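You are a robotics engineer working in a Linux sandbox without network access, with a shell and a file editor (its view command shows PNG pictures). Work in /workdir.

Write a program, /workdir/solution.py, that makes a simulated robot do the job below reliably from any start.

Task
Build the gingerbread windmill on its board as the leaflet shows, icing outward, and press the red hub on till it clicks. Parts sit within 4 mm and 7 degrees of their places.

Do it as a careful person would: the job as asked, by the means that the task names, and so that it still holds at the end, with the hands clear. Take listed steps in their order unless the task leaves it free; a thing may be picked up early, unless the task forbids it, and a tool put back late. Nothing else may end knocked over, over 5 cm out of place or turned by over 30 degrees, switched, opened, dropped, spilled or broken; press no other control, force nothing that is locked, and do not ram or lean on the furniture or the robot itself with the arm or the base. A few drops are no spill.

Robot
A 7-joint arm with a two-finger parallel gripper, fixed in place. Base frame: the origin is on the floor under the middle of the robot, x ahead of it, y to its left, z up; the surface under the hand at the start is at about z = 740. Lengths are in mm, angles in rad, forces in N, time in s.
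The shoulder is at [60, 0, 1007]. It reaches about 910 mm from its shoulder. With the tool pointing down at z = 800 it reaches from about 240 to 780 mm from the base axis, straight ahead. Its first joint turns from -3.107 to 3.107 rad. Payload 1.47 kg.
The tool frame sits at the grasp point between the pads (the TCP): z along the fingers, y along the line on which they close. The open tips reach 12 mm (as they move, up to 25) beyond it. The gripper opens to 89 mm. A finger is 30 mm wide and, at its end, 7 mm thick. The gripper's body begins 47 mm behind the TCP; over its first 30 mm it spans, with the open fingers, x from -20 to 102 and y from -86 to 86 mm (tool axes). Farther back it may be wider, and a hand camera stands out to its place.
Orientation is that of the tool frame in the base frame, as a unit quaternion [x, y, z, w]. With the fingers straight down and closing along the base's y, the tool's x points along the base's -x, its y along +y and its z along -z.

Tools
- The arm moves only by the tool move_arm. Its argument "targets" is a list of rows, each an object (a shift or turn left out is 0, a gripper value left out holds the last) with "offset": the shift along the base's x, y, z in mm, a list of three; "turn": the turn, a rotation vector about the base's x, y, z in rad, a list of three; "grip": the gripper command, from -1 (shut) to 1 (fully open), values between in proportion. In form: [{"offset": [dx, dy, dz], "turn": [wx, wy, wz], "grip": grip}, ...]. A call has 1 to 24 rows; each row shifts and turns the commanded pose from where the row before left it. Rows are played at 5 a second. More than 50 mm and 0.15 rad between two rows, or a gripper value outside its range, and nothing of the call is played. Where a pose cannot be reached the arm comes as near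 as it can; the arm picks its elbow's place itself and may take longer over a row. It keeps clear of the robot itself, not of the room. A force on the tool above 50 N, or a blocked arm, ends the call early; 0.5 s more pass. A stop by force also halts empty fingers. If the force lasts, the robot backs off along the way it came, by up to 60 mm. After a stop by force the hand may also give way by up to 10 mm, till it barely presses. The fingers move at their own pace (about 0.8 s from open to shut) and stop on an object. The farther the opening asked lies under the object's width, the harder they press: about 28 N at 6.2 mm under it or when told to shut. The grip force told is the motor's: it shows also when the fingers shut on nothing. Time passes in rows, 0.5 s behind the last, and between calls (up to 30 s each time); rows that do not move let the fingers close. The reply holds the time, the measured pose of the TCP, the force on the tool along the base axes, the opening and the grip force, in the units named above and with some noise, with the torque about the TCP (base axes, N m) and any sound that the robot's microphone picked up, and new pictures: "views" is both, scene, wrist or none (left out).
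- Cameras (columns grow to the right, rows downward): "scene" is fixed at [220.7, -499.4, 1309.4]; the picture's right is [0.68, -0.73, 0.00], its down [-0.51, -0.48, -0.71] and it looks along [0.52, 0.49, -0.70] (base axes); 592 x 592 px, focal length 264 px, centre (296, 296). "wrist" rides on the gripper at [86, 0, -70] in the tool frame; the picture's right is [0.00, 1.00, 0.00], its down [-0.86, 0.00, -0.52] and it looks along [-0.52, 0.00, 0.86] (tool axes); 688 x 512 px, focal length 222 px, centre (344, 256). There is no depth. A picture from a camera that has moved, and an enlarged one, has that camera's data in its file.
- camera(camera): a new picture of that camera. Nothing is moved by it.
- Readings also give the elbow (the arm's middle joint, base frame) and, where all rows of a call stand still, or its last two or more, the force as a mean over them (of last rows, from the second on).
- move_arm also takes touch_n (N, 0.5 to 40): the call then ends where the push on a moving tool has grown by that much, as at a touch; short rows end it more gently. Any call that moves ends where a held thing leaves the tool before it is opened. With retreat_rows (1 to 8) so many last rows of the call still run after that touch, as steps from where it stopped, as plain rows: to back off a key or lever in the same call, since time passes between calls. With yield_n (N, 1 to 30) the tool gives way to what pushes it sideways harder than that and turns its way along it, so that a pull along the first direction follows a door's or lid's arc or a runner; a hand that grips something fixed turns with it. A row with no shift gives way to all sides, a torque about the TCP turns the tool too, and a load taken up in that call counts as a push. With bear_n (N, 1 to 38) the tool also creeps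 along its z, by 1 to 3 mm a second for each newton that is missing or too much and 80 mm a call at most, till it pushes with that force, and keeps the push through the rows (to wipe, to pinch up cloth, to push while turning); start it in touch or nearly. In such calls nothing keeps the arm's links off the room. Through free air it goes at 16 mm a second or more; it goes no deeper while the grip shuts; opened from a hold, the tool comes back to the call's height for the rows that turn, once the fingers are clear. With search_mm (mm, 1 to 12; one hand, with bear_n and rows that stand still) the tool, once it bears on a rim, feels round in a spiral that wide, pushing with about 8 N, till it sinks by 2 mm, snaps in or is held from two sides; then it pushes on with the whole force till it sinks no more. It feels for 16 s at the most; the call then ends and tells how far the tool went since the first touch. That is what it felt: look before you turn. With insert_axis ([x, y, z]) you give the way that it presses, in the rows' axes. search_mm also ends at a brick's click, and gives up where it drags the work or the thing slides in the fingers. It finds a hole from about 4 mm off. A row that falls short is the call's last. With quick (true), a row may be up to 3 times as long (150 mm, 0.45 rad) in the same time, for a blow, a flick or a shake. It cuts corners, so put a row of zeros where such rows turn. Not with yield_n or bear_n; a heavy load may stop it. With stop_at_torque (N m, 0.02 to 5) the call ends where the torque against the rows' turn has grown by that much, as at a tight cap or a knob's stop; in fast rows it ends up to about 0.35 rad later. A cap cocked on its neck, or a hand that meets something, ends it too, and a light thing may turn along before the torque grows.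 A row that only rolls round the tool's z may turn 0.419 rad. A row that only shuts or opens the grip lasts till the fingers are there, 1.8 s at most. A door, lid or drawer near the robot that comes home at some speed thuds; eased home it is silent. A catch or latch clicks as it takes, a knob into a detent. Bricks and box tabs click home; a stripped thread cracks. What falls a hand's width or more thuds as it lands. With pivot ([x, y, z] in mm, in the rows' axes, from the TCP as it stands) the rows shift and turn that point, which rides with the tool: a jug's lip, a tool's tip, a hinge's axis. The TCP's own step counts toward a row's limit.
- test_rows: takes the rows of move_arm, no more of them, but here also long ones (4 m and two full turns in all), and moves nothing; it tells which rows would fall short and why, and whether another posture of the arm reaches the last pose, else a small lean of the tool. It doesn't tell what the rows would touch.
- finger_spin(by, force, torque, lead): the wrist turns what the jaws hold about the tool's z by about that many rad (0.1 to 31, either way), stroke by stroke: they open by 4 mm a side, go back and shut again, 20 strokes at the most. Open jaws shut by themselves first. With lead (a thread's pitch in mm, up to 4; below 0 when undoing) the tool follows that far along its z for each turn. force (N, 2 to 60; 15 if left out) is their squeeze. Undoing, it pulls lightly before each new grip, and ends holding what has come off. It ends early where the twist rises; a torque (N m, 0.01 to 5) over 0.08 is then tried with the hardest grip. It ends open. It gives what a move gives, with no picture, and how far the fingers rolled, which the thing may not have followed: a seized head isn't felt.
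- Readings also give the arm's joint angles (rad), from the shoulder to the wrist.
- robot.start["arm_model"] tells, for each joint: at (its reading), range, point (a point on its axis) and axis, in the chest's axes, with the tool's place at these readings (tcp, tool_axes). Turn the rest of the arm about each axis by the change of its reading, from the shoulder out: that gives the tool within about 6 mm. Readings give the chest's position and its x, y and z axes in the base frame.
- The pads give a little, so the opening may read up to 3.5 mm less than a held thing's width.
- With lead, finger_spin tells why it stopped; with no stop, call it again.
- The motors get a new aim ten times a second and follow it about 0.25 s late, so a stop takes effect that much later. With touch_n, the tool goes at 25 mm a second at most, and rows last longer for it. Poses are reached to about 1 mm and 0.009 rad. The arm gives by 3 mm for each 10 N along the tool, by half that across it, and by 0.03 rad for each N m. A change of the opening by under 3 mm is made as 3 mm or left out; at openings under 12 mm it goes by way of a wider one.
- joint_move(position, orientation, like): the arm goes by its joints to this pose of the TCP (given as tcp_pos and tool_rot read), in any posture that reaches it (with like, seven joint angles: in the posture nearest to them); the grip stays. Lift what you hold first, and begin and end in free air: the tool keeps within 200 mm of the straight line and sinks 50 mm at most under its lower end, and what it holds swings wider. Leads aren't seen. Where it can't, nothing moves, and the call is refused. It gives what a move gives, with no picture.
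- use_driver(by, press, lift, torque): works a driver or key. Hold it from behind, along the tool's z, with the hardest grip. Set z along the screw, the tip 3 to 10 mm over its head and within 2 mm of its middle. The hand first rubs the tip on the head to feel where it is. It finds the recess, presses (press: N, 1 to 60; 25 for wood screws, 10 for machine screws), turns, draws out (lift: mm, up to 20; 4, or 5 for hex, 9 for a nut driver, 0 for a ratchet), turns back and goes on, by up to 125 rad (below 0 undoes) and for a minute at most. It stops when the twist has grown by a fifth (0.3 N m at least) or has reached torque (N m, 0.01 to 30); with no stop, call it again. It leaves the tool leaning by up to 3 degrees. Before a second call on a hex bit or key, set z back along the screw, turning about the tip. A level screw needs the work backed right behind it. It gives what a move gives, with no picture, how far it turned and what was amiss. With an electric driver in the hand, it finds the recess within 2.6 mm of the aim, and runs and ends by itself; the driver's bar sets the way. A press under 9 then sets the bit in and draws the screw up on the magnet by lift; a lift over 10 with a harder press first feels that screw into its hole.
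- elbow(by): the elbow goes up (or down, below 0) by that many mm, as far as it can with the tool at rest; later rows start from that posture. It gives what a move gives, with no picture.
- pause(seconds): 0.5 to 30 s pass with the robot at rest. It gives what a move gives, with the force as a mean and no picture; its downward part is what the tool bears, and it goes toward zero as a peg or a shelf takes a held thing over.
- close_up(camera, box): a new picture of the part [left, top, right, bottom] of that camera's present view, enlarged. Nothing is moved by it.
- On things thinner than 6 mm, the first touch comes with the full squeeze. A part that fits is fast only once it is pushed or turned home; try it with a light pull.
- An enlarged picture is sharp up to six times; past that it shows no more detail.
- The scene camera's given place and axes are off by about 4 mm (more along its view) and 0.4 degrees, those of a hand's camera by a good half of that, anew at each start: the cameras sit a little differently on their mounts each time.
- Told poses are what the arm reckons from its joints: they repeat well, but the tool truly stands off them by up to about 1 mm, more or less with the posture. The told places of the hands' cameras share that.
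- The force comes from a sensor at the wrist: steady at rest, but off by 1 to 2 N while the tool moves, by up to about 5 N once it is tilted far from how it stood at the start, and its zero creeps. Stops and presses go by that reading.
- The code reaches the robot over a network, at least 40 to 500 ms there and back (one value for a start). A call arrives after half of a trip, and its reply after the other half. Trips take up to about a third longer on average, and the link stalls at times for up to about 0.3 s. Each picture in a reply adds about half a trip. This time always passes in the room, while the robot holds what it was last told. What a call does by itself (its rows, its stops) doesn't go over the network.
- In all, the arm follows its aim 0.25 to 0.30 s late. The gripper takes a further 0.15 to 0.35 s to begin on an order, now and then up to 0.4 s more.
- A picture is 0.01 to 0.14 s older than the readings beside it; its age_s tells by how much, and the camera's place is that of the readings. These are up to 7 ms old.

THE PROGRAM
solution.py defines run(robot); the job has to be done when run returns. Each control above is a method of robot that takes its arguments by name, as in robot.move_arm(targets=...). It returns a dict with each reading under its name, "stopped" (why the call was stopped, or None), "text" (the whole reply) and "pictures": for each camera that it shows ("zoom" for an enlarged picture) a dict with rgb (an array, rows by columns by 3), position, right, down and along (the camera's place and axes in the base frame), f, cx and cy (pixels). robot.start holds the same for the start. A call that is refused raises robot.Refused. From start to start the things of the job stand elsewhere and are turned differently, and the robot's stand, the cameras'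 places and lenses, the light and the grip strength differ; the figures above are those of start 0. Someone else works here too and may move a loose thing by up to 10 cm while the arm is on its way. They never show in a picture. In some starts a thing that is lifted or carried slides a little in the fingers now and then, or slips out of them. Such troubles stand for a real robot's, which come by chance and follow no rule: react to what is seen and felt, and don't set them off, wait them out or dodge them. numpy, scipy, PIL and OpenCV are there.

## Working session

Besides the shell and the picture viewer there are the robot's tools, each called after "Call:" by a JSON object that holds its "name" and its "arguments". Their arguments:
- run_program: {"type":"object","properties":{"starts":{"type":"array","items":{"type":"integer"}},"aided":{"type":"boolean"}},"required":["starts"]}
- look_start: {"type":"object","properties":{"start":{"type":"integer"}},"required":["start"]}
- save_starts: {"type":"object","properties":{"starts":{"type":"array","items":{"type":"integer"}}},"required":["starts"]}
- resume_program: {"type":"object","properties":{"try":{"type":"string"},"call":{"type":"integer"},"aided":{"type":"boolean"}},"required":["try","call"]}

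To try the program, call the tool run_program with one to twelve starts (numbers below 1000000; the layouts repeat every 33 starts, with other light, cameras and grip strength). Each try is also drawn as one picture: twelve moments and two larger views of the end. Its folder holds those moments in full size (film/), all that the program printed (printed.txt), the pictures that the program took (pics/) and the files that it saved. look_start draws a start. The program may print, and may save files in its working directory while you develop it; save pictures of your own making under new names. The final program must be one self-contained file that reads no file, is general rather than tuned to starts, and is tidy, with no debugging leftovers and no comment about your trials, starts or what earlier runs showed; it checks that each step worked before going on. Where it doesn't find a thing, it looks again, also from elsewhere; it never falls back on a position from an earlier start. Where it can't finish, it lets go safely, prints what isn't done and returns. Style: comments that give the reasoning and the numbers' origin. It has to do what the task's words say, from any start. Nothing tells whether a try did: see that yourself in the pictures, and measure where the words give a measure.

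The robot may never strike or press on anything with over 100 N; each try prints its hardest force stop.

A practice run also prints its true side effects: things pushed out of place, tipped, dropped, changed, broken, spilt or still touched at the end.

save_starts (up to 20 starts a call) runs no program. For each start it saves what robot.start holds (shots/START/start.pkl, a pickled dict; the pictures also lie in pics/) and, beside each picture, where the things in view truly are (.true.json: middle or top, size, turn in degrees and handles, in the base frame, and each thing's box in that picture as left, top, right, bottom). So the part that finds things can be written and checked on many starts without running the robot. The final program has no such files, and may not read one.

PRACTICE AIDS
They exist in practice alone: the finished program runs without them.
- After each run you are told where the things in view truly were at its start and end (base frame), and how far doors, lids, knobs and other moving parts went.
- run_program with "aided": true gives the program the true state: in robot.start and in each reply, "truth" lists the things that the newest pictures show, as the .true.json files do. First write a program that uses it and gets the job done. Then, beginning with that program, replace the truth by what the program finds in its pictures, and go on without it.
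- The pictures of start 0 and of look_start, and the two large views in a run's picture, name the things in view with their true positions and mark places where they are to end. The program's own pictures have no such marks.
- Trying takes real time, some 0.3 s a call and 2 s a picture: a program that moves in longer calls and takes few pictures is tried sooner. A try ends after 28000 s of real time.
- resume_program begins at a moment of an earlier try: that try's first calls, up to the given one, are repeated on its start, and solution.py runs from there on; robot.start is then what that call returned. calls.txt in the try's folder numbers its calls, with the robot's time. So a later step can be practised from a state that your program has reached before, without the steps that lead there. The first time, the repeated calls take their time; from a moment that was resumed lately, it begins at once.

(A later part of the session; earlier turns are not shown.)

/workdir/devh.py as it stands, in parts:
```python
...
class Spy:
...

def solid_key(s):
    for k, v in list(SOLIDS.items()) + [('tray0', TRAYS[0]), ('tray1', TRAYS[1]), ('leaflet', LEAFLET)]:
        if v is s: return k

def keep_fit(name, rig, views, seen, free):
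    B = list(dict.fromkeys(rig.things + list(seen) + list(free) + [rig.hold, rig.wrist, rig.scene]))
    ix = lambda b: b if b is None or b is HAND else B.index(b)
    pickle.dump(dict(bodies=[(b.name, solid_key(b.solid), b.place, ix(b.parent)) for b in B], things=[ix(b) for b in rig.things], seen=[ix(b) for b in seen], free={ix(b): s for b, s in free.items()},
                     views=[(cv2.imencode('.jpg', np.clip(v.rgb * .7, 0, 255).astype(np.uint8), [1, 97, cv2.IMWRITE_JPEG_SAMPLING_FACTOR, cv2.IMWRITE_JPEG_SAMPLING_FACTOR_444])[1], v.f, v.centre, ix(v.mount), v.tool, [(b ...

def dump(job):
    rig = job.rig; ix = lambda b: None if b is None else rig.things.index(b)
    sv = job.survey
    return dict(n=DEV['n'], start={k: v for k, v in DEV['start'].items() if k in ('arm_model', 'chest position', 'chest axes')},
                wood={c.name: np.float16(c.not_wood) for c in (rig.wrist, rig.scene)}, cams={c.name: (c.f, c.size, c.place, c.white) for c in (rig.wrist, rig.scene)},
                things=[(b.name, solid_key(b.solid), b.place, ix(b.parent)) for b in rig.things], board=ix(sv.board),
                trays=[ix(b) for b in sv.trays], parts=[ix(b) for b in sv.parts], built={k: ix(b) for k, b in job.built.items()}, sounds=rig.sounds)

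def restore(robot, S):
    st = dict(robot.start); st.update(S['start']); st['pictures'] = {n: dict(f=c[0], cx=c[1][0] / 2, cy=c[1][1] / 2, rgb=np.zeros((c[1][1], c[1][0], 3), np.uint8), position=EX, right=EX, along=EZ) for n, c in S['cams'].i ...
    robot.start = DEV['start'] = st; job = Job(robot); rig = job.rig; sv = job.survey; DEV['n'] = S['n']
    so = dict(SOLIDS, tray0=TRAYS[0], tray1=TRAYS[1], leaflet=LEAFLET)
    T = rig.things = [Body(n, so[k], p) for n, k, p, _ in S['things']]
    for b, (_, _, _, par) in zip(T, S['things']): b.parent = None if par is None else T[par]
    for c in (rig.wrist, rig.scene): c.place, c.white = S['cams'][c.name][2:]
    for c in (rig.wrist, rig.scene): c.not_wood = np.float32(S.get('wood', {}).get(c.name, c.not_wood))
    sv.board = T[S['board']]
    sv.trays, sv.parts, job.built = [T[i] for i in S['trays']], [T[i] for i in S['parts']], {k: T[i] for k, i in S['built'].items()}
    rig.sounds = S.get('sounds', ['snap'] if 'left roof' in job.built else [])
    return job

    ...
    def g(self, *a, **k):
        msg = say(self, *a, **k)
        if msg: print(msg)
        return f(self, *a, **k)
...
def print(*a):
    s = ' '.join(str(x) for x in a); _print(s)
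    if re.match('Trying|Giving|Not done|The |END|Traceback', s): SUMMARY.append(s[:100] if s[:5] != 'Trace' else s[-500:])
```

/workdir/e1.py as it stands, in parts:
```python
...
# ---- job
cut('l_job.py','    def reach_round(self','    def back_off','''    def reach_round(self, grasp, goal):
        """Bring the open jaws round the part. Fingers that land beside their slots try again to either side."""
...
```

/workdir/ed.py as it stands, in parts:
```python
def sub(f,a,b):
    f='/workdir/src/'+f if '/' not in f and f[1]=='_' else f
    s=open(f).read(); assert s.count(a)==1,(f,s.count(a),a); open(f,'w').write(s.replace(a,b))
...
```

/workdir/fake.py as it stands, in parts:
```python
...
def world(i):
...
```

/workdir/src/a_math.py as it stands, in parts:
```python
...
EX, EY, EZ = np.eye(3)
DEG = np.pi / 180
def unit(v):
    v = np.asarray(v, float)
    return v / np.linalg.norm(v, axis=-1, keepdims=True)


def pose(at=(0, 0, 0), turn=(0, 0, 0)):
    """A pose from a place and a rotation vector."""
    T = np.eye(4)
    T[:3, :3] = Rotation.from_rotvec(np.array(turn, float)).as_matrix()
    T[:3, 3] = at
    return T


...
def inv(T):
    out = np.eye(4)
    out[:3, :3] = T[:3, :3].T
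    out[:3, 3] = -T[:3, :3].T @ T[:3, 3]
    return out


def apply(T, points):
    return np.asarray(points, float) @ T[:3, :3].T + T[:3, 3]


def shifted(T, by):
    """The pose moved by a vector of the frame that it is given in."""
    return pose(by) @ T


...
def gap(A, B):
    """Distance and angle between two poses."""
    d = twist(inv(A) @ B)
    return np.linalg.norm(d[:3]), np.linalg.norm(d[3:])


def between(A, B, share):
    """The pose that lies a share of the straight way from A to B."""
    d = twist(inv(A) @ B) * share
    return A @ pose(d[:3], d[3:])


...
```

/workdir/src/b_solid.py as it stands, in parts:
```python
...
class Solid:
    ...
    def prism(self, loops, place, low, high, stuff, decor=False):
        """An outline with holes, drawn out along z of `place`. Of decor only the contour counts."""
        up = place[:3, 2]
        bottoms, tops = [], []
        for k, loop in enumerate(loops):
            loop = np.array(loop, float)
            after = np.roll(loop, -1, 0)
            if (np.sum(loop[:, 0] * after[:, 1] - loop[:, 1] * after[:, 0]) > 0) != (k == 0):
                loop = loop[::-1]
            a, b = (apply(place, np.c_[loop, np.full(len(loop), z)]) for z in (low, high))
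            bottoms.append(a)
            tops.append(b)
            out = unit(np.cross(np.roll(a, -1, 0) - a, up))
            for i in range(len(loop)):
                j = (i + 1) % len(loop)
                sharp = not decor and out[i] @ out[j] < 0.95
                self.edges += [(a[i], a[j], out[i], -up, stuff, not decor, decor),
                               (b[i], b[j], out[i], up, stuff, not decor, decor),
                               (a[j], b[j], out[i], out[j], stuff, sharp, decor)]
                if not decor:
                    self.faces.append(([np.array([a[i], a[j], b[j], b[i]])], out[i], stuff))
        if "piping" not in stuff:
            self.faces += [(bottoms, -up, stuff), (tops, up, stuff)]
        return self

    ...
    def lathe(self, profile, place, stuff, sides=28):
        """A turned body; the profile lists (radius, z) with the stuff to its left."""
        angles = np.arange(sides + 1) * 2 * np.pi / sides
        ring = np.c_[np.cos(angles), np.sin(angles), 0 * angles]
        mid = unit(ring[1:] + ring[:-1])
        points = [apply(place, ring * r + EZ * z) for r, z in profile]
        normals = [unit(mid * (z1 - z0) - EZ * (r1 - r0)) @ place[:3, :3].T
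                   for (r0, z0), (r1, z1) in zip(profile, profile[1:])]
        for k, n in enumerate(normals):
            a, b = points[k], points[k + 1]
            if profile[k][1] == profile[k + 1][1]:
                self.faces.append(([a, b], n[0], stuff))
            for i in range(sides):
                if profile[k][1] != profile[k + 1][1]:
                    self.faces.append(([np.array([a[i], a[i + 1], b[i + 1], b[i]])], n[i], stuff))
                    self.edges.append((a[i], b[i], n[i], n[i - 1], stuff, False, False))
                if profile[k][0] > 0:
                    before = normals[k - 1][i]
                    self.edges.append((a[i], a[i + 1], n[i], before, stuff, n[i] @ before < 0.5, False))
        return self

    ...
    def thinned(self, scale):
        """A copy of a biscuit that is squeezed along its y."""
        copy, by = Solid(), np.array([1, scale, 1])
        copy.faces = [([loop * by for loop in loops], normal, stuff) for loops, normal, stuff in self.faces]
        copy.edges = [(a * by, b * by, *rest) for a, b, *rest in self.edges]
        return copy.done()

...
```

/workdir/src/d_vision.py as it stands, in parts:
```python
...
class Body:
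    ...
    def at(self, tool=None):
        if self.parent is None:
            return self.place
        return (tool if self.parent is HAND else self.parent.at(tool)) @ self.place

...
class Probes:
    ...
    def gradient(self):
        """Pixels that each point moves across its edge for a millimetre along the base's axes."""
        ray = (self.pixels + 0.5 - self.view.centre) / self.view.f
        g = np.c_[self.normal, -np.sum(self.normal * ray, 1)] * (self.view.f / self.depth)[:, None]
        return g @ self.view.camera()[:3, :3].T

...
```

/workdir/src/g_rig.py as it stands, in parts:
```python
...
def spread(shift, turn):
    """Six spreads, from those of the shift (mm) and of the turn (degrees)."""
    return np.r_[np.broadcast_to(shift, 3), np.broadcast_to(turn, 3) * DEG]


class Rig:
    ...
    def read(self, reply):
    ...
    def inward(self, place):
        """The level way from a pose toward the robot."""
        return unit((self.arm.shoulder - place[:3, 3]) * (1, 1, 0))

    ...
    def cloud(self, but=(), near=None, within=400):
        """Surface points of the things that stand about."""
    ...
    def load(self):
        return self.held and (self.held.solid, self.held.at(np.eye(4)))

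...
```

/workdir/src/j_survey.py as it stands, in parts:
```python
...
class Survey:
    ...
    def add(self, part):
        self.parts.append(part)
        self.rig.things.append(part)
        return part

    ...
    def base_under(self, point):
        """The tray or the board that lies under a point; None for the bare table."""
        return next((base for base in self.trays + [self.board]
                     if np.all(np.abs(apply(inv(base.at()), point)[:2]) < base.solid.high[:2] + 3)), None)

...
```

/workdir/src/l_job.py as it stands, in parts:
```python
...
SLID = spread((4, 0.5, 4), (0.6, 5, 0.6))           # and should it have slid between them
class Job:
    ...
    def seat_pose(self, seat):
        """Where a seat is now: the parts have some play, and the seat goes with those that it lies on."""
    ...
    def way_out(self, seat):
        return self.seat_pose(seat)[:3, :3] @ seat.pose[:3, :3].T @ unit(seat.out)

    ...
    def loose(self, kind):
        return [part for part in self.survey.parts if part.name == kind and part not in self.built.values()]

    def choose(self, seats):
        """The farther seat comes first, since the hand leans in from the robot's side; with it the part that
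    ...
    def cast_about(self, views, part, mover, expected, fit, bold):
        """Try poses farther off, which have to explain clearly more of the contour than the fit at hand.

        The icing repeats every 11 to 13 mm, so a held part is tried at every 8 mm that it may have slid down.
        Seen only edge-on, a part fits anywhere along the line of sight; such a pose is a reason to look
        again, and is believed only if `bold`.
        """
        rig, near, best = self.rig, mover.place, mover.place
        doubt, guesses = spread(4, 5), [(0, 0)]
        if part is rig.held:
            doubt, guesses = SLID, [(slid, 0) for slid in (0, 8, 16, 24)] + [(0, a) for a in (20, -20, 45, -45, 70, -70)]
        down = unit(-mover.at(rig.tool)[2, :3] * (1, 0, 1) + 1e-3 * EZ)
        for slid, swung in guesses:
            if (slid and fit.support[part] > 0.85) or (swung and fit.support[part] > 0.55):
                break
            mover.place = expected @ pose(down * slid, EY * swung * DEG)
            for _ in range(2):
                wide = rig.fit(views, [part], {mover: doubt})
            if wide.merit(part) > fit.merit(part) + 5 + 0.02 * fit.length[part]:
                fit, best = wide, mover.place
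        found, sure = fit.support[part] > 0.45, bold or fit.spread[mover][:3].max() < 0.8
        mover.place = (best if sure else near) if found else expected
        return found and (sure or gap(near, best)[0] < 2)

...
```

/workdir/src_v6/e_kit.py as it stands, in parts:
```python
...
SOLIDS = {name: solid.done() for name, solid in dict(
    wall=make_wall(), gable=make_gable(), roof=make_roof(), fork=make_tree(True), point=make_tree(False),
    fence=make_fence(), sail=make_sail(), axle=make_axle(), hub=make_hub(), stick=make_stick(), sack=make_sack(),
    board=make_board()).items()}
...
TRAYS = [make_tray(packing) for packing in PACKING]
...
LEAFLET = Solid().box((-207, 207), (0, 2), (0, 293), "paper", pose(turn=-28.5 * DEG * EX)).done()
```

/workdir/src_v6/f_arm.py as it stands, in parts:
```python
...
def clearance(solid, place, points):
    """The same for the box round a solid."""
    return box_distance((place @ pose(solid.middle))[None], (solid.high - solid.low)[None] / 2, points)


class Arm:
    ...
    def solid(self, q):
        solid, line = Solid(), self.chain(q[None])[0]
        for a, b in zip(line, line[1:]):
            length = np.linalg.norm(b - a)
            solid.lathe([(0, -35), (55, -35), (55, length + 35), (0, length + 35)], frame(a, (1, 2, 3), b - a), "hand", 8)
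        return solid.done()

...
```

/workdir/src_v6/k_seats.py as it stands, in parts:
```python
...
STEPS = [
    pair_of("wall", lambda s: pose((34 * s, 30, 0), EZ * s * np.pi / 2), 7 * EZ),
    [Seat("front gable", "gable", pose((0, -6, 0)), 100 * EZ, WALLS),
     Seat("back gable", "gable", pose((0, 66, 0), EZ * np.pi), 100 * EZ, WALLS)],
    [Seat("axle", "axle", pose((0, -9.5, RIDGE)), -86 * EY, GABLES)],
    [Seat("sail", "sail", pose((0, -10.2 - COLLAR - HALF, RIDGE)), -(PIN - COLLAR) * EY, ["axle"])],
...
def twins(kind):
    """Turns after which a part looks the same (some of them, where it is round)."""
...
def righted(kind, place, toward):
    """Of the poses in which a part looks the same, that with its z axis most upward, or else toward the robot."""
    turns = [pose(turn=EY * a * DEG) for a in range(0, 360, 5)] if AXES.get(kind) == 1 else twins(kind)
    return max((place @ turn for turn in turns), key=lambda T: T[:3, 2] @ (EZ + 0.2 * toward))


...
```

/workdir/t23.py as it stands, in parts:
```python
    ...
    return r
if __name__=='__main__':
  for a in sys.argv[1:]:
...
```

```bash
cd /workdir && cat ed.py mk.py mk2.py s7.py s4.py fake.py off.py sm.py; cat t33.py
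```

```text
def sub(f,a,b):
    f='/workdir/src/'+f if '/' not in f and f[1]=='_' else f
    s=open(f).read(); assert s.count(a)==1,(f,s.count(a),a); open(f,'w').write(s.replace(a,b))
def cut(f,a,b,new):
    "replace from the start of a up to (not including) the start of b"
    f='/workdir/src/'+f if '/' not in f and f[1]=='_' else f
    s=open(f).read(); i=s.index(a); j=len(s) if b is None else s.index(b,i+1); open(f,'w').write(s[:i]+new+s[j:])
# mk.py script.py [state.pkl] : build a development solution.py
import sys,glob,base64,zlib
s=''.join(open(f).read() for f in sorted(glob.glob('/workdir/src/[a-w]_*.py')))
st=base64.b64encode(zlib.compress(open(sys.argv[2],'rb').read())).decode() if len(sys.argv)>2 else ''
open('/workdir/solution.py','w').write(s+open('/workdir/devh.py').read()+'\nSTATE = %r\n'%st+open(sys.argv[1]).read())
# mk2.py "start:kinds[:dropkinds]" ... : build a dev solution that does only some steps, with injected drops
import sys,subprocess,pickle,os
from tl import start
P=[]
for a in sys.argv[1:]:
    if a.endswith('.pkl'): continue
    n,k,*d=a.split(':'); P.append((start(int(n))['tcp_pos'] if n!='*' else [0,0,0],k.split(','),(d[0] if d else k).split(',')))
open('s7_.py','w').write('PLAN = %r\nSEED = %d\n'%([(list(map(float,p)),k,d) for p,k,d in P],int(os.environ.get('SEED',0)))+open('s7.py').read())
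subprocess.run(['python3','mk.py','s7_.py']+[a for a in sys.argv[1:] if a.endswith('.pkl')])
NAMES = dict(wall='wall', gable='gable', roof='roof', fork='forked', point='pointed', fence='fence', sail='sail', axle='axle', hub='hub', stick='stick', sack='sack')
def tell_truth(job, part):
    if 'truth' not in DEV['start']: return
    c = apply(part.at(job.rig.tool), part.solid.middle); T = [t for t in DEV.get('truth', []) if NAMES[part.name] in t['name'] and 'board' not in t['name']]
    if T:
        t = min(T, key=lambda t: np.linalg.norm(t['centre'] - c)); print('   TRUE', t['centre'], t['size'], 'yaw', t['yaw'], 'tilt', t['tilt'], t['foot_top_z'], 'est', c.round())
def script(job, whole):
    rig = job.rig
    _, kinds, drops = min(PLAN, key=lambda p: np.linalg.norm(np.subtract(p[0], DEV['start']['tcp_pos'])))
    rnd = np.random.default_rng(int(abs(rig.tool[0, 3]) * 10) + SEED); done = collections.Counter()
    pic = Rig.view
    def view(s, *a):
        if DEV.get('last') and DEV['last'].get('truth'): DEV['truth'] = DEV['last']['truth']
        return pic(s, *a)
    Rig.view = view
    loc = Survey.locate
    def loc2(s, p, *a):
        try: loc(s, p, *a)
        finally: tell_truth(job, p)
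    Survey.locate = loc2
    put = Job.put
    def put2(j, seat, g, st):
        p = rig.held
        if (p.name in drops or 'all' in drops) and not done[p] and not (seat.tray and p.name == 'hub' and rnd.random() < .5):
            done[p] += 1; way = rnd.uniform(0, 260)
            goal = shifted(st.berth.pose, st.berth.out) @ g.pose; chain = rig.perches(rig.tool, rig.q, rig.cloud()[::3])
            n = min(int(way / 45), len(chain) - 1, 3); rig.follow(chain[1:n + 1])
            if way > 180:
                T = shifted(rig.tool, unit((goal - rig.tool)[:3, 3] * (1, 1, 0)) * rnd.uniform(20, 200))
                if rig.free([between(rig.tool, T, s) for s in (.3, .6, 1)], 10): rig.glide((T, 25))
            print(' INJECT drop', p.name, apply(p.at(rig.tool), p.solid.middle).round()); w = rig.opening
            rig.robot.move_arm(targets=[dict(grip=(w + 12) / 44.5 - 1)] + [{}] * 4); rig.jaws(0)
            raise Dropped('the %s (still between the fingers?)' % rig.let_go().name)
        put(j, seat, g, st); tell_truth(job, p)
    Job.put = put2
    job.survey.begin()
    global STEPS
    ALL = STEPS
    for step in ALL:
        if step[0].kind in kinds or 'all' in kinds:
            STEPS = [step]
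            try: job.build()
            except Trouble as e:
                print('Giving up:', e); job.withdraw()
            except Exception:
                print('\n'.join(l for l in traceback.format_exc().split('\n') if '~~' not in l and '^^' not in l)[-900:]); job.withdraw()
    job.withdraw()
def script(job, whole):
    whole()
# kinematic stand-in for offline checks of planning and travel
from lib import *
import sys,traceback
class Refused(Exception): pass
class Fake:
    Refused=Refused
    def __init__(s,i):
        s.start=start(i); s.arm=Arm(s.start); s.arm.low[:]=np.array(s.start['arm_model']['range'])[:,0]; s.arm.high[:]=np.array(s.start['arm_model']['range'])[:,1]; s.arm.low[3]=.42
        s.q=np.array(s.start['joint angles']); s.T=s.arm.forward(s.q[None])[0][0]; s.open=89; s.width=0; s.n=0; s.job=None
    def reply(s):
        s.n+=1
        return dict(tcp_pos=s.T[:3,3].tolist(),tool_rot=Rotation.from_matrix(s.T[:3,:3]).as_quat().tolist(),opening=s.open,ft_force=[0,0,0],finger_force=9,torque=[0,0,0],stopped=None,text='',**{'joint angles':s.q.tolist()})
    def move_arm(s,targets,**o):
        for r in targets:
            T=s.T.copy(); T[:3,3]+=r.get('offset',0); T[:3,:3]=pose(turn=r.get('turn',(0,0,0)))[:3,:3]@T[:3,:3]
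            q,ok=s.arm.follow(T[None],s.q[None].copy())
            if not ok[0]: print('    FALLS SHORT',q[0])
            s.q,s.T=q[0],T
            if 'grip' in r: s.open=max((r['grip']+1)*44.5,s.width-1)
        return s.reply()
    def joint_move(s,position,orientation,like=None):
        s.T=pose(position,Rotation.from_quat(orientation).as_rotvec()); s.q=np.array(like); return s.reply()
    def pause(s,seconds): return s.reply()
def world(i):
    job=Job(Fake(i)); B,tr,sk=true_layout(i); sv=job.survey; job.rig.robot.job=job
    sv.board=Body('board',SOLIDS['board'],B); sv.trays=[Body('tray',TRAYS[k],tr[k]) for k in (0,1)]
    sv.parts=[Body(n,SOLIDS[n],rack_pose(PACKING[k],n),sv.trays[k]) for k in (0,1) for n in PACKING[k]]
    sv.parts+=[Body('sack',SOLIDS['sack'],pose((*q['centre'][:2],q['centre'][2]-19)) if q['tilt']<45 else frame(np.r_[q['centre'][:2],754.1]-19*level(q['yaw']*DEG+np.pi/2),EZ,level(q['yaw']*DEG+np.pi/2))) for q in sk]
    job.rig.things=[sv.board]+sv.trays+sv.parts
    L=pickle.load(open('/workdir/leaflets.pkl','rb')) if os.path.exists('/workdir/leaflets.pkl') else {}
    d=(B[:3,3]-job.rig.arm.shoulder)*(1,1,0); h=heading(d)
    job.leaflet=sv.leaflet=Body('leaflet',LEAFLET,L[i%33] if i%33 in L and i%33!=19 else pose(B[:3,3]+level(h)*230-6*EZ,EZ*(h-np.pi/2))); job.rig.things.append(sv.leaflet)
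    return job
def tilt(T): return np.degrees(np.arccos(np.clip(-T[2,2],-1,1)))
# offline job from a saved state: J(run, n)
from fake import *
def J(d,n):
    S=pickle.load(open('runs/%s/state_%d.pkl'%(d,n),'rb')); F=Fake(int(d.split('start')[1])%33); job=Job(F); F.job=job; rig=job.rig; sv=job.survey
    so=dict(SOLIDS,tray0=TRAYS[0],tray1=TRAYS[1],leaflet=LEAFLET)
    T=rig.things=[Body(n,so[k],p) for n,k,p,_ in S['things']]
    for b,(_,_,_,par) in zip(T,S['things']): b.parent=None if par is None else T[par]
    sv.board=T[S['board']]; sv.trays,sv.parts,job.built=[T[i] for i in S['trays']],[T[i] for i in S['parts']],{k:T[i] for k,i in S['built'].items()}
    sv.astray={T[i] for i in S.get('astray',[])}
    return job
def blockers(job,part,tool,opening):
    return sorted((round(job.rig.hand_room(tool,opening,apply(t.at(),t.solid.cloud),enough=6),1),t.name) for t in job.rig.things if t is not part)[:2]
# sm.py run_dirs : short logs (only steps with something unusual)
import sys,re
for d in sys.argv[1:]:
    print('###',d); blocks=re.split(r'(?m)^(?===)',open(d+'/printed.txt').read()); quiet=[]
    for b in blocks:
        L=[l for l in b.split('\n') if l.strip() and not l.startswith('  fit') and not (re.match(r'   #\d+ \w+ F',l) and not re.search('heard|blocked|left the|force on|short',l)) and 'keys' not in l]
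        odd=[l for l in L if re.search(r'Trying|Giving|PRESENT|LOCATE|FOLLOW|SLIDE|INJECT|Trace|Error|Not done|gentle|heard: (?!snap)|left (\d\d|[2-9])|BUILT',l)]
        if b.startswith('==') and not odd: quiet.append(L[0].split(' at ')[0][3:].replace(' ','_')); continue
        if quiet: print('ok:',' '.join(quiet)); quiet=[]
        for l in L:
            if l.startswith('END'): print(l); break
            l=re.sub(r' q \[.*','',l); l=re.sub(r'\s+',' ',l)
            if l.startswith('BUILT'):
                bad=[p for p in l[6:].split('; ') if p and max(abs(float(x)) for x in re.search(r'\[(.*)\]',p)[1].split())>2]
                l='BUILT %d, >2mm: %s'%(l.count('['),'; '.join(bad))
            print(l[:200])
from off import *
job=J('043_start57',100); part=job.loose('wall')[0]; job.survey.astray.add(part); rig=job.rig
print(part.at()); pick=job.pick_end(part)
for name,G in (('edge',edge_grasps('wall')),('face',grasps_of('wall')),('round',grasps_of('wall',True))):
    pick.reach(G); ok=[g for g in G if np.isfinite(pick.least(g))]; print(name,len(G),len(ok),len(pick.serving(G)))
    if name=='edge':
        for g in ok: T=part.at()@g.pose; print('  tilt %.0f'%tilt(T),'cost %.2f'%pick.least(g),blockers(job,part,T,g.gape),'room %.1f'%pick.room(g,pick.berths[0]))
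```

```bash
cd /workdir && for d in runs/03[4-9]* runs/04[0-3]*; do grep -H -A3 -E "slipped out|no longer in" $d/printed.txt 2>/dev/null | grep -v "fit[0-9]" | grep -v "sack" | cut -c1-220; done | sed 's/printed.txt//' | grep -v "^--" | head -70
```

```text
runs/034_start11/:Trying again: the wall slipped out of the fingers
runs/034_start11/- LOCATE wall near [472. 291. 969.] #67
runs/034_start11/:Trying again: the wall slipped out of the fingers
runs/034_start11/-Giving up: a wall was not found
runs/034_start11/-Not done: left wall not in its place, right wall not in its place, front gable not in its place, bac
runs/034_start11/-END call 142 t 279.8
runs/035_start13/-END call 181 t 320.5
runs/035_start13/-                                                                                                                                                                                               
runs/036_start35/-The windmill is built, and the hub has clicked.
runs/036_start35/-END call 791 t 1586.8
runs/036_start35/-                                                                                                                                                                                               
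runs/041_start0/:Trying again: the wall slipped out of the fingers
runs/041_start0/- LOCATE wall near [471. 495. 874.] #51
runs/041_start0/:Trying again: the wall slipped out of the fingers
runs/041_start0/- LOCATE wall near [ 625. -292.  907.] #107
runs/041_start0/:Trying again: the gable slipped out of the fingers
runs/041_start0/- LOCATE gable near [501. 361. 973.] #164
runs/041_start0/:Trying again: the gable slipped out of the fingers
runs/041_start0/- LOCATE gable near [ 509. -347.  984.] #193
runs/041_start0/:Trying again: the wall slipped out of the fingers
runs/041_start0/:Trying again: the wall slipped out of the fingers
runs/041_start0/:Trying again: the gable slipped out of the fingers
runs/041_start0/:Trying again: the gable slipped out of the fingers
runs/041_start0/-Trying again: the gable may have slid in the fingers
runs/041_start0/-Trying again: the gable may have slid in the fingers
runs/041_start0/-Trying again: the gable is not seen where it was set down
runs/041_start3/:Trying again: the fork slipped out of the fingers
runs/041_start3/- LOCATE fork near [141. 618. 950.] #73
runs/041_start3/:Trying again: the fork slipped out of the fingers
runs/041_start3/- LOCATE fork near [542. 257. 949.] #129
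runs/041_start3/:Trying again: the fence slipped out of the fingers
runs/041_start3/- LOCATE fence near [549.  14. 845.] #189
runs/041_start3/:Trying again: the fence slipped out of the fingers
runs/041_start3/- LOCATE fence near [152. 534. 801.] #214
runs/041_start3/:Trying again: the fork slipped out of the fingers
runs/041_start3/:Trying again: the fork slipped out of the fingers
runs/041_start3/-Giving up: the arm has no way to bring the right fork to its place
runs/041_start3/-e 2433, in g
runs/041_start3/-    return f(self, *a, **k)
runs/041_start3/:Trying again: the fence slipped out of the fingers
runs/041_start3/:Trying again: the fence slipped out of the fingers
runs/041_start3/-END call 285 t 508.3
runs/041_start3/-                                                                                                                                                                                                
runs/042_start48/:Trying again: the roof slipped out of the fingers
runs/042_start48/- LOCATE roof near [ 589. -373.  860.] #325
runs/042_start48/:Trying again: the roof slipped out of the fingers
runs/042_start48/-Trying again: the roof may have slid in the fingers
runs/042_start48/-Trying again: the roof may have slid in the fingers
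runs/042_start48/-Trying again: the roof may have slid in the fingers
runs/042_start48/-The windmill is built, and the hub has clicked.
runs/042_start48/-END call 779 t 1473.9
runs/042_start48/-                                                                                                                                                                                               
runs/042_start51/-The windmill is built, and the hub has clicked.
runs/042_start51/-END call 797 t 1550.4
runs/042_start51/-                                                                                                                                                                                               
runs/043_start52/:Trying again: the fork slipped out of the fingers
runs/043_start52/- LOCATE fork near [ 528. -289.  934.] #421
runs/043_start52/:Trying again: the fork slipped out of the fingers
runs/043_start52/-Trying again: the fork may have slid in the fingers
runs/043_start52/-Trying again: the point may have slid in the fingers
runs/043_start52/-The windmill is built, and the hub has clicked.
runs/043_start56/:Trying again: the roof slipped out of the fingers
runs/043_start56/- LOCATE roof near [ 554. -475.  861.] #351
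runs/043_start56/:Trying again: the roof slipped out of the fingers
runs/043_start56/-Trying again: the fork may have slid in the fingers
runs/043_start56/-Trying again: the point may have slid in the fingers
runs/043_start56/-The windmill is built, and the hub has clicked.
runs/043_start57/:Trying again: the wall slipped out of the fingers
runs/043_start57/- LOCATE wall near [ 593. -210.  895.] #51
runs/043_start57/:Trying again: the wall slipped out of the fingers
```

```bash
cd /workdir && python3 - <<'E'
from ed import *
sub('l_job.py','''        doubt, guesses = spread(4, 5), [(0, 0)]
        if part is rig.held:
            doubt, guesses = SLID, [(slid, 0) for slid in (0, 8, 16, 24)] + [(0, a) for a in (20, -20, 45, -45, 70, -70)]
        down = unit(-mover.at(rig.tool)[2, :3] * (1, 0, 1) + 1e-3 * EZ)
        for slid, swung in guesses:
''','''        doubt, guesses = spread(4, 5), [(expected, 0, 0)]
        if part is rig.held:
            origins = [expected] + [self.taken] * bool(gap(self.taken, expected)[0] > 3)
            doubt, guesses = SLID, [(origin, slid, 0) for slid in (0, 8, 16, 24) for origin in origins]
            guesses += [(self.taken, 0, swung) for swung in (20, -20, 45, -45, 70, -70)]
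        for origin, slid, swung in guesses:
''')
sub('l_job.py','''            mover.place = expected @ pose(down * slid, EY * swung * DEG)
''','''            down = unit(-(rig.tool @ origin)[2, :3] * (1, 0, 1) + 1e-3 * EZ)
            mover.place = origin @ pose(down * slid, EY * swung * DEG)
''')
s=open('devh.py').read()
s=s.replace('''def solid_key(s):
    for k, v in list(SOLIDS.items()) + [('tray0', TRAYS[0]), ('tray1', TRAYS[1]), ('leaflet', LEAFLET)]:
        if v is s: return k
''','''def solid_key(b):
    s = b.solid
    for k, v in list(SOLIDS.items()) + [('tray0', TRAYS[0]), ('tray1', TRAYS[1]), ('leaflet', LEAFLET)]:
        if v is s: return k
    return b.name if s is not None else None
''').replace('solid_key(b.solid)','solid_key(b)')
s=s.replace("sounds=rig.sounds)","sounds=rig.sounds, astray=[ix(b) for b in sv.astray], slid=job.slid,\n                thin={ix(b): b.solid.high[1] / SOLIDS[b.name].high[1] for b in sv.parts if b.solid is not SOLIDS[b.name]})")
s=s.replace("    rig.sounds = S.get(","    sv.astray = {T[i] for i in S.get('astray', [])}; job.slid = S.get('slid', np.eye(4))\n    for i, k in S.get('thin', {}).items(): T[i].solid = T[i].solid.thinned(k)\n    rig.sounds = S.get(")
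open('devh.py','w').write(s)
E
cat src/h_find.py | sed -n 75,219p; cat lib.py
```

```text
                for height in np.unique(z):
                    here = z == height
                    np.add.at(kernels[name, floor + 3 * self.cell * height], (y[here] + size, x[here] + size),
                              weight / len(points))
            score = sum(cv2.filter2D(self.layer(*key), -1, kernel, borderType=cv2.BORDER_CONSTANT)
                        for key, kernel in kernels.items())
            best_yaw[score > best] = yaw
            best = np.maximum(best, score)
        found = []
        for _ in range(count):
            at = np.unravel_index(best.argmax(), best.shape)
            found.append((best[at], pose(self.grid[at] + EZ * floor, EZ * best_yaw[at])))
            best[np.linalg.norm(self.grid - self.grid[at], axis=-1) < apart] = -np.inf
        return found


def patch(x, y, z=0, step=8):
    """Points all over a level rectangle."""
    return np.array(list(itertools.product(*(np.linspace(a, b, 1 + int((b - a) / step)) for a, b in (x, y)), [z])))


def rim(x, y, z=0):
    """Points round a level rectangle of these half sizes."""
    return np.vstack([patch((-x, x), (s * y, s * y), z, 4) for s in (1, -1)]
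                     + [patch((s * x, s * x), (-y, y), z, 4) for s in (1, -1)])


def board_marks():
    """Blue rails on blank icing, inside a dark rim."""
    rails = SOLIDS["board"].cloud[SOLIDS["board"].cloud[:, 2] > 4][::4]
    icing = patch((-135, 135), (-95, 95))
    blank = icing[cKDTree(rails).query(icing)[0] > 14]
    return [("bluish", rails, 1), ("bluish", blank, -1), ("dark", rim(149, 109), 0.7), ("dark", blank, -0.7)]


def rack_pose(packing, kind):
    height, pitch = RESTING.get(kind, (0, 0))
    return pose((*packing[kind], height), EX * pitch)


def tray_marks(packing):
    """Wood with the biscuits standing on it, and no wood round it."""
    biscuits = np.vstack([apply(rack_pose(packing, kind), SOLIDS[kind].cloud[::12])
                          for kind in ("wall", "gable", "roof")])
    biscuits = biscuits[biscuits[:, 2] < 80]
    other_way = biscuits * (-1, -1, 1)
    return [("wood", patch((-135, 135), (-146, 146), step=15), 1), ("wood", rim(160, 171), -1),
            ("bread", biscuits, 1), ("bread", other_way, -0.5)]


def leaflet_marks():
    """A printed sheet that leans back, with no print before it or beside it."""
    lean = np.array([[1, 0, 0], [0, 1, 257 / 140], [0, 0, 1]])
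    sheet, before = patch((-190, 190), (8, 110), step=12) @ lean, patch((-195, 195), (-30, -10), step=10)
    beside = np.vstack([patch((s * 225, s * 225), (0, 110)) for s in (1, -1)]) @ lean
    return [("print", sheet, 1), ("print", before, -0.4), ("print", beside, -0.3)]


# The colours that give a part away. Icing is left out: the table and the board look the same.
COLOURS = dict(fork=("green", "bread"), point=("green", "bread"), sail=("bread", "red"), axle=("yellow", "black"),
               hub=("red",), stick=("red",), sack=("sack",))


class Hull:
    """Where in space the views agree on a part's colours, as far as the known things do not account for them."""

    def __init__(self, views, known, kind, centre, reach, height, cell):
        self.solid, self.cell, self.flat, self.maps = SOLIDS[kind], cell, kind in GROOVES, []
        low, size = np.r_[centre[:2] - reach, TABLE], (2 * reach, 2 * reach, height)
        grid = np.stack(np.meshgrid(*(np.arange(a, a + b, cell) for a, b in zip(low, size)), indexing="ij"), -1)
        colours, self.grid = COLOURS.get(kind, ("bread",)), grid.reshape(len(grid), -1, 3)
        for view in views:
            near, _, stuffs = view.render(known(view))
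            scale = view.f / np.linalg.norm(view.camera()[:3, 3] - np.r_[centre[:2], TABLE])
            # Stripes of icing, up to 10 mm wide, count as the part; a known thing of its colour tells nothing.
            alike = np.float32(np.max([feature(view, name) for name in colours], 0))
            alike = cv2.morphologyEx(alike, cv2.MORPH_CLOSE, np.ones((int(np.clip(5 * scale, 1, 8)) * 2 + 1,) * 2, np.uint8))
            taken = cv2.dilate(np.uint8(np.isin(stuffs, [STUFFS.index(name) for name in colours])), np.ones((5, 5), np.uint8))
            self.maps.append((view, near, cv2.GaussianBlur((2 - taken) * alike - 1, (0, 0), max(0.5, 0.2 * cell * scale))))
        body = self.solid.cloud - self.solid.middle
        self.tree = cKDTree(body)
        self.body = body[np.unique(np.round(body / (np.ptp(body, axis=0).max() / 14)), axis=0, return_index=True)[1]]

    @staticmethod
    def evidence(view, near, image, points):
        """What a view says (-1 to 1) of the part being at these points: nothing if they are hidden."""
        pixels, depth = view.project(points)
        inside = view.inside(pixels, depth)
        seen = inside & ((depth - 6) * view.sample(near, pixels) < 1)
        return seen * view.sample(image, pixels) - 0.25 * ~inside

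    def rate(self, turns, middles):
        """How much of the colour poses explain, in whole faces of the part. A biscuit seen edge-on explains little."""
        points, total = self.body @ turns.transpose(0, 2, 1) + middles[:, None], 0
        for view, *maps in self.maps:
            facing = np.abs(np.sum(unit(view.camera()[:3, 3] - middles) * turns[:, :, 1], 1))
            total = total + self.evidence(view, *maps, points).mean(1) * (0.15 + facing if self.flat else 1)
        return total - np.maximum(TABLE - points[..., 2].min(1), 0) / 20

    def search(self, count, apart, chains=50):
        """The best poses, unlike each other. Random ones go through the likeliest cells; the best of them climb on."""
        random = np.random.default_rng(0)
        evidence = sum(self.evidence(*entry, self.grid) for entry in self.maps)
        seeds = self.grid.reshape(-1, 3)[np.argsort(-evidence.ravel())[:int(2e5 / self.cell ** 3)]]
        turns = Rotation.from_quat(random.normal(size=(8000, 4))).as_matrix()
        middles = random.choice(seeds, 8000) - np.einsum("kij,kj->ki", turns, random.choice(self.body, 8000))
        best = np.argsort(-self.rate(turns, middles))[:chains]
        for step in np.geomspace(1, 0.08, 36):
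            jolt = random.normal(size=(chains, 30, 6)) * random.random((chains, 30, 1)) * step * spread(12, 25)
            jolt[:, 0] = 0
            jolt[:, 1:5, 4] = random.uniform(-np.pi, np.pi, (chains, 4))      # spins in a biscuit's plane
            turns = np.repeat(turns[best], 30, 0) @ Rotation.from_rotvec(jolt.reshape(-1, 6)[:, 3:]).as_matrix()
            middles = np.repeat(middles[best], 30, 0) + jolt.reshape(-1, 6)[:, :3]
            score = self.rate(turns, middles)
            best = score.reshape(chains, 30).argmax(1) + 30 * np.arange(chains)
        found = []
        for k in sorted(best, key=lambda k: -score[k]):
            place = frame(middles[k], turns[k][:, 0], turns[k][:, 2])
            if score[k] > 0.1 and all(self.tree.query(apply(inv(T) @ place, self.body))[0].max() > apart for T in found):
                found.append(place)
        return [place @ pose(-self.solid.middle) for place in found[:count]]

    def forget(self, place):
        """Strike out the colour that a part in this pose accounts for."""
        for view, _, image in self.maps:
            covered = cv2.dilate(np.uint8(view.render([Body("part", self.solid, place)])[1] == 0), np.ones((7, 7), np.uint8))
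            np.minimum(image, 0, image, where=covered > 0)

    def backs(self, place):
        """The same for one pose of the part; about 0 where it would only hide in a known thing."""
        return self.rate(place[None, :3, :3], apply(place, self.solid.middle)[None])[0]


def look_alikes(kind, place):
    """Poses that fill much the same space. Icing is too thin to tell in a hull, and small round parts too plump."""
    solid = SOLIDS[kind]
    middle = apply(place, solid.middle)
    if kind in ("sack", "hub"):
        axes = [EZ, -EZ] + [level(angle * DEG) for angle in range(0, 360, 30)]
        upright = pose(turn=EX * np.pi / 2) if kind == "hub" else np.eye(4)
        return [frame(middle, np.cross(axis, (1, 2, 3)), axis) @ upright @ pose(-solid.middle) for axis in axes]
    angles = dict(wall=(0, 90, 180, 270), roof=(0,), fence=(0, 180), axle=(0, 30, 60)).get(kind, (0,))
    flips = (0, 180) if kind in ("wall", "gable", "roof") else (0,)
    return [place @ pose(solid.middle, EY * angle * DEG) @ pose(turn=EZ * flip * DEG) @ pose(-solid.middle)
            for angle in angles for flip in flips]
import glob,pickle,time,os
for _f in sorted(glob.glob('/workdir/src/[a-w]_*.py')): exec(compile(open(_f).read(),_f,'exec'))
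np.set_printoptions(precision=2,suppress=True,linewidth=170)
from tl import truth,start
from vis import mont
def true_layout(i):
    T=truth(i); g=lambda n:[t for t in T if n in t['name']]
    b=g('windmill board')[0]; B=pose((*b['centre'][:2],754),EZ*b['yaw']*DEG)
    gs=sorted(g('gable'),key=lambda t:-heading(t['centre']))
    trays=[pose((*t['centre'][:2],748),EZ*t['yaw']*DEG)@pose((-PACKING[k]['gable'][0],-PACKING[k]['gable'][1],0)) for k,t in enumerate(gs)]
    return B,trays,g('sack')
```

```bash
cd /workdir && cat > phys.py <<'E'
# offline rigid-body drop (dev only): realistic resting poses for the planner's coverage test
import glob,re
import numpy as np
_src=''.join(open(f).read() for f in sorted(glob.glob('/workdir/src/[a-e]_*.py')))
_src=_src.replace("        up = place[:3, 2]\n","        up = place[:3, 2]\n        if not decor: self.__dict__.setdefault('prisms',[]).append((loops,place,low,high))\n")
_src=_src.replace("        angles = np.arange(sides + 1) * 2 * np.pi / sides\n","        angles = np.arange(sides + 1) * 2 * np.pi / sides\n        _r=max(p[0] for p in profile); self.__dict__.setdefault('prisms',[]).append(([np.c_[np.cos(angles),np.sin(angles)][:-1]*_r],place,min(p[1] for p in profile),max(p[1] for p in profile)))\n")
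G={}; exec(_src,G); cv2=G['cv2']; apply,inv,pose=G['apply'],G['inv'],G['pose']
class Pr:
    def __init__(s,loops,place,low,high):
        s.place,s.low,s.high=place,low,high; P=np.vstack([np.array(l,float) for l in loops]); s.o=P.min(0)-12; n=((P.max(0)+12-s.o)*4).astype(int)
        im=np.zeros(n[::-1],np.uint8); cv2.fillPoly(im,[np.round((np.array(l,float)-s.o)*4*16).astype(np.int32) for l in loops],1,shift=4)
        d=(cv2.distanceTransform(1-im,cv2.DIST_L2,5)-cv2.distanceTransform(im,cv2.DIST_L2,5))/4; d=d+.1
        gy,gx=np.gradient(cv2.GaussianBlur(d,(0,0),1.5)); g=np.dstack([gx,gy]); s.g=g/(np.linalg.norm(g,axis=2,keepdims=True)+1e-9); s.d=d; s.n=n
        s.lo,s.hi=np.r_[P.min(0),low],np.r_[P.max(0),high]
    def hit(s,T,Ti,P,m):
        p=P@Ti[:3,:3].T+Ti[:3,3]; k=np.flatnonzero(((p>s.lo-m)&(p<s.hi+m)).all(1))
        if not len(k): return None
        p=p[k]; ij=np.clip(np.round((p[:,:2]-s.o)*4).astype(int),0,s.n-1); d2=s.d[ij[:,1],ij[:,0]]; dz=np.maximum(s.low-p[:,2],p[:,2]-s.high)
        n=np.where((d2>dz)[:,None],np.c_[s.g[ij[:,1],ij[:,0]],0*dz],np.outer(np.sign(p[:,2]-(s.low+s.high)/2),[0,0,1])); d=np.maximum(d2,dz); ok=d<m
        return (P[k[ok]],n[ok]@T[:3,:3].T,d[ok]) if ok.any() else None
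SO=dict(G['SOLIDS'],tray0=G['TRAYS'][0],tray1=G['TRAYS'][1],leaflet=G['LEAFLET']); _c={}
def shape(k):
    if k not in _c:
        s=SO[k]; e=~s.decor&(s.sharp|(k in('hub','stick','sack','axle'))); P=np.vstack([np.linspace(a,b,2+int(np.linalg.norm(b-a)/3.5)) for a,b in zip(s.a[e],s.b[e])]); P=P[np.unique(np.round(P/2),axis=0,return_index=True)[1]]
        _c[k]=([Pr(*p) for p in s.prisms],P)
    return _c[k]
def drop(kind,T,v,w,env,mu=.7,steps=900):
    "env: [(key, pose)]"
    prs,P=shape(kind); cl=SO[kind].cloud; c=cl.mean(0); r=cl-c; I=(np.eye(3)*(r**2).sum(1).mean()-r.T@r/len(r))*.85; Ii=np.linalg.inv(I); rad=np.linalg.norm(r,axis=1).max()
    E=[(p,A@p.place,inv(A@p.place)) for k,A in env for p in shape(k)[0]]; EP=np.vstack([apply(A,shape(k)[1]) for k,A in env])
    box=np.array([np.r_[(q:=apply(A,np.array(np.meshgrid(*zip(p.lo,p.hi))).reshape(3,-1).T)).min(0),q.max(0)] for p,A,_ in E])
    x,R=apply(T,c),T[:3,:3].copy(); u=np.r_[v,w].astype(float); still=0
    for n in range(steps):
        sp=np.linalg.norm(u[:3])+rad*np.linalg.norm(u[3:]); dt=min(.006,2.0/(sp+1)); m=.4+sp*dt+.4; u[2]-=9810*dt
        T=np.eye(4); T[:3,:3]=R; T[:3,3]=x-R@c; W=apply(T,P); lo,hi=W.min(0)-m,W.max(0)+m; C=[]
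        k=W[:,2]<740+m
        if k.any(): C.append((W[k],np.tile([0,0,1.],(k.sum(),1)),W[k,2]-740))
        for j in np.flatnonzero((box[:,:3]<hi).all(1)&(box[:,3:]>lo).all(1)):
            if h:=E[j][0].hit(E[j][1],E[j][2],W,m): C.append(h)
        Q=EP[((EP>lo)&(EP<hi)).all(1)]
        if len(Q):
            for p in prs:
                if h:=p.hit(T@p.place,inv(T@p.place),Q,m): C.append((h[0],-h[1],h[2]))
        if C:
            p,N,d=(np.concatenate(a) for a in zip(*C)); rr=p-x; J=np.c_[N,np.cross(rr,N)]; bad=d+J@u*dt; keep=np.flatnonzero(bad<.5)
            if len(keep):
                f=np.c_[rr,N*25][keep]; sel=[np.argmin(bad[keep])]; dist=np.linalg.norm(f-f[sel[0]],axis=1)
                while len(sel)<8 and dist.max()>6: sel.append(np.argmax(dist-8*bad[keep])); dist=np.minimum(dist,np.linalg.norm(f-f[sel[-1]],axis=1))
                k=keep[np.unique(sel)]; N,rr,d=N[k],rr[k],d[k]; t1=np.cross(N,[.3,.5,.81]); t1/=np.linalg.norm(t1,axis=1,keepdims=True)+1e-9; t2=np.cross(N,t1)
                A=np.stack([N,t1,t2],1); J=np.concatenate([A,np.cross(rr[:,None],A)],2).reshape(-1,6); Mi=np.eye(6); Mi[3:,3:]=R@Ii@R.T
                K=J@Mi@J.T; b=J@u; b[::3]+=np.where(d>0,d,.2*np.minimum(d+.15,0))/dt; lam=np.zeros((len(k),3)); step=1/np.abs(np.linalg.eigvalsh(K)[-1]); y=lam.copy()
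                for it in range(45):
                    z=y-step*(K@y.ravel()+b).reshape(-1,3); z[:,0]=np.maximum(z[:,0],0); t=np.hypot(z[:,1],z[:,2])+1e-12; z[:,1:]*=np.minimum(1,mu*z[:,0]/t)[:,None]
                    y=z+(z-lam)*it/(it+3); lam=z
                u+=Mi@J.T@lam.ravel(); u[3:]*=1-2*dt
        x=x+u[:3]*dt; R=pose(turn=u[3:]*dt)[:3,:3]@R
        still=still+1 if C and np.linalg.norm(u[:3])+rad*np.linalg.norm(u[3:])<12 else 0
        if still>25: break
    T=np.eye(4); T[:3,:3]=R; T[:3,3]=x-R@c
    return T,n
E
cat > cov1.py <<'E'
# cov1.py seed n out : make resting poses after drops
from fake import *
import phys
ORDER=[s for st in STEPS for s in st]
def staged(i,k,pickfirst):
    "layout i with the first k seats filled"
    job=world(i)
    for s in ORDER[:k]:
        L=job.loose(s.kind); p=L[pickfirst%len(L)]; p.place,p.parent=s.pose,job.board; job.built[s.name]=p
    return job
def key(job,b): return 'tray%d'%job.survey.trays.index(b) if b.name=='tray' else b.name
if __name__=='__main__':
    rnd=np.random.default_rng(int(sys.argv[1])); out=[]
    for n in range(int(sys.argv[2])):
        i=int(rnd.integers(33)); k=int(rnd.integers(len(ORDER))); pf=int(rnd.integers(2)); job=staged(i,k,pf); seat=ORDER[k]; L=job.loose(seat.kind); j=int(rnd.integers(len(L))); p=L[j]
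        A,B=p.at(),job.seat_pose(seat); mode=rnd.random(); v=np.zeros(3)
        B=min((B@t for t in twins(seat.kind)),key=lambda T:gap(T,A)[1])
        if mode<.55: T=shifted(A,np.r_[rnd.normal(0,4,2),rnd.uniform(25,170)]); v[2]=100
        elif mode<.9: s=rnd.random(); T=shifted(between(A,B,s),EZ*rnd.uniform(160,230)); v=(B-A)[:3,3]*.4*np.sin(np.pi*s)
        else: T=shifted(B,job.way_out(seat)*(np.linalg.norm(seat.out)+12)+np.r_[rnd.normal(0,4,2),rnd.uniform(10,100)])
        T=T@pose(turn=rnd.normal(0,3,3)*DEG); t=time.time()
        if clearance(p.solid,T,job.rig.cloud([p]))<0: continue
        R,steps=phys.drop(p.name,T,v,rnd.normal(0,.7,3),[(key(job,b),b.at()) for b in job.rig.things if b is not p])
        out.append((i,k,pf,j,R)); m=apply(R,p.solid.middle)
        print(n,i,seat.name,'mode %.2f'%mode,'mid',m.round(),'ny %.2f'%R[2,1],'nz %.2f'%R[2,2],steps,'%.1fs'%(time.time()-t),flush=True)
    pickle.dump(out,open(sys.argv[3],'wb'))
E
timeout 500 python3 cov1.py 0 24 /tmp/c0.pkl
```

```text
0 28 right fork mode 0.04 mid [340. 266. 757.] ny 0.97 nz -0.10 246 1.0s
1 8 left roof mode 0.73 mid [738. 240. 769.] ny -1.00 nz 0.00 245 0.3s
2 1 stick mode 0.62 mid [428. 233. 752.] ny 0.08 nz -0.27 355 0.5s
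3 19 left point mode 0.31 mid [ 477. -544.  751.] ny -1.00 nz 0.00 262 0.3s
4 10 left sack mode 0.62 mid [444. 505. 762.] ny -0.86 nz -0.24 253 0.3s
5 28 right roof mode 0.23 mid [509. 135. 762.] ny -0.97 nz -0.26 180 0.3s
6 26 left wall mode 0.63 mid [ 515. -107.  765.] ny -1.00 nz 0.00 229 0.3s
7 3 left roof mode 0.79 mid [341. 576. 759.] ny -0.95 nz -0.28 271 0.3s
8 17 right fence mode 0.86 mid [ 288. -173.  760.] ny 0.96 nz -0.29 218 0.2s
9 29 left fence mode 0.27 mid [ 354. -437.  779.] ny -0.70 nz 0.64 177 0.2s
10 3 right point mode 0.93 mid [234. 367. 756.] ny 0.82 nz -0.10 333 0.5s
11 16 back gable mode 0.23 mid [170. 865. 756.] ny -0.98 nz -0.15 261 0.4s
12 23 right sack mode 0.55 mid [453.   3. 773.] ny 0.00 nz -1.00 273 0.3s
13 12 right fence mode 0.01 mid [389. 121. 776.] ny 0.32 nz 0.95 101 0.1s
14 15 hub mode 0.49 mid [ 426. -317.  764.] ny 0.00 nz 0.99 71 0.1s
15 14 right point mode 0.18 mid [729. -90. 776.] ny 0.96 nz 0.26 201 0.3s
16 3 left point mode 0.17 mid [664. -27. 746.] ny -0.99 nz -0.05 263 0.4s
17 1 left fork mode 0.77 mid [191. 353. 757.] ny 1.00 nz -0.00 273 0.3s
18 29 right sack mode 0.50 mid [569. 496. 759.] ny 0.00 nz 1.00 123 0.1s
19 2 left fork mode 0.92 mid [432. 329. 761.] ny 1.00 nz -0.10 123 0.2s
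20 25 front gable mode 0.51 mid [340. 785. 748.] ny -1.00 nz -0.06 256 0.3s
21 15 left wall mode 0.81 mid [474. -91. 763.] ny 0.99 nz -0.09 309 0.4s
22 15 hub mode 0.49 mid [ 423. -317.  764.] ny 0.01 nz 0.99 93 0.1s
23 13 hub mode 0.54 mid [ 355. -372.  764.] ny -0.02 nz 0.94 58 0.1s
```

```bash
cd /workdir && python3 cov1.py 1 200 /tmp/c1.pkl > /tmp/c1.txt & cd /workdir && python3 cov1.py 2 200 /tmp/c2.pkl > /tmp/c2.txt; wait; cd /workdir && python3 -c "
import pickle
pickle.dump(pickle.load(open('/tmp/c1.pkl','rb'))+pickle.load(open('/tmp/c2.pkl','rb')),open('drops.pkl','wb'))"
cat > cov2.py <<'E'
# cov2.py first last [stride] | list a,b,c : planner coverage on drops.pkl
from cov1 import *
D=pickle.load(open('drops.pkl','rb'))
def case(n):
    i,k,pf,j,R=D[n]; job=staged(i,k,pf); seat=ORDER[k]; p=job.loose(seat.kind)[j]; sv=job.survey
    p.place=righted(p.name,R,job.rig.inward(R)); sv.astray.add(p); p.parent=sv.base_under(apply(R,p.solid.middle))
    if p.parent: p.place=inv(p.parent.at())@p.place
    return job,p,next(st for st in STEPS if seat in st)
def solve(job,p,step):
    log=[]
    for _ in range(7):
        seats=[s for s in step if s.name not in job.built]
        if not seats or p in job.built.values(): return True,log
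        try: part,seat,way=job.choose(seats)
        except OutOfReach as e: log.append('REACH'); return True,log
        except Trouble as e: return False,log
        base=seat.tray or job.board; part.place,part.parent=inv(base.at())@job.seat_pose(seat),base
        g=way.grasp; log.append('%s%s>%s'%('' if part is p else part.name+':','E' if g.shut and part.name!='sack' else 'F',seat.name.split()[0] if seat.tray else 'seat'))
        if seat.name!='bare spot': job.survey.astray.discard(part)
        if not seat.tray: job.built[seat.name]=part
    return False,log
if __name__=='__main__':
    a=sys.argv[1:]
    for n in (map(int,a[0].split(',')) if len(a)==1 else range(*map(int,a))):
        if n>=len(D): break
        job,p,step=case(n); T=p.at(); par=p.parent.name if p.parent else '-'; t=time.time(); m=apply(T,p.solid.middle); ok,log=solve(job,p,step)
        print(n,'OK  ' if ok else 'FAIL',p.name,par,'r %.0f z %.0f'%(np.hypot(*(m-job.rig.arm.shoulder)[:2]),m[2]),'ny %.2f'%abs(T[2,1]),' '.join(log),'%.0fs'%(time.time()-t),flush=True)
E
export OMP_NUM_THREADS=1; (timeout 400 python3 cov2.py 0 400 2 > /tmp/k0.txt &  timeout 400 python3 cov2.py 1 400 2 > /tmp/k1.txt; wait); cat /tmp/k0.txt /tmp/k1.txt | awk '{n[$3]++; if($2=="OK")o[$3]++} END{for(k in n)print k,o[k]+0,"/",n[k]}'; grep -h FAIL /tmp/k0.txt | head -50
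```

```text
gable 2 / 2
fence 1 / 2
sack 1 / 2
axle 0 / 1
hub 0 / 2
wall 2 / 2
roof 0 / 1
sail 2 / 2
stick 1 / 1
fork 1 / 1
point 2 / 4
4 FAIL point board r 581 z 762 ny 1.00  13s
10 FAIL point - r 723 z 746 ny 0.99  8s
12 FAIL hub - r 438 z 752 ny 0.00  17s
```

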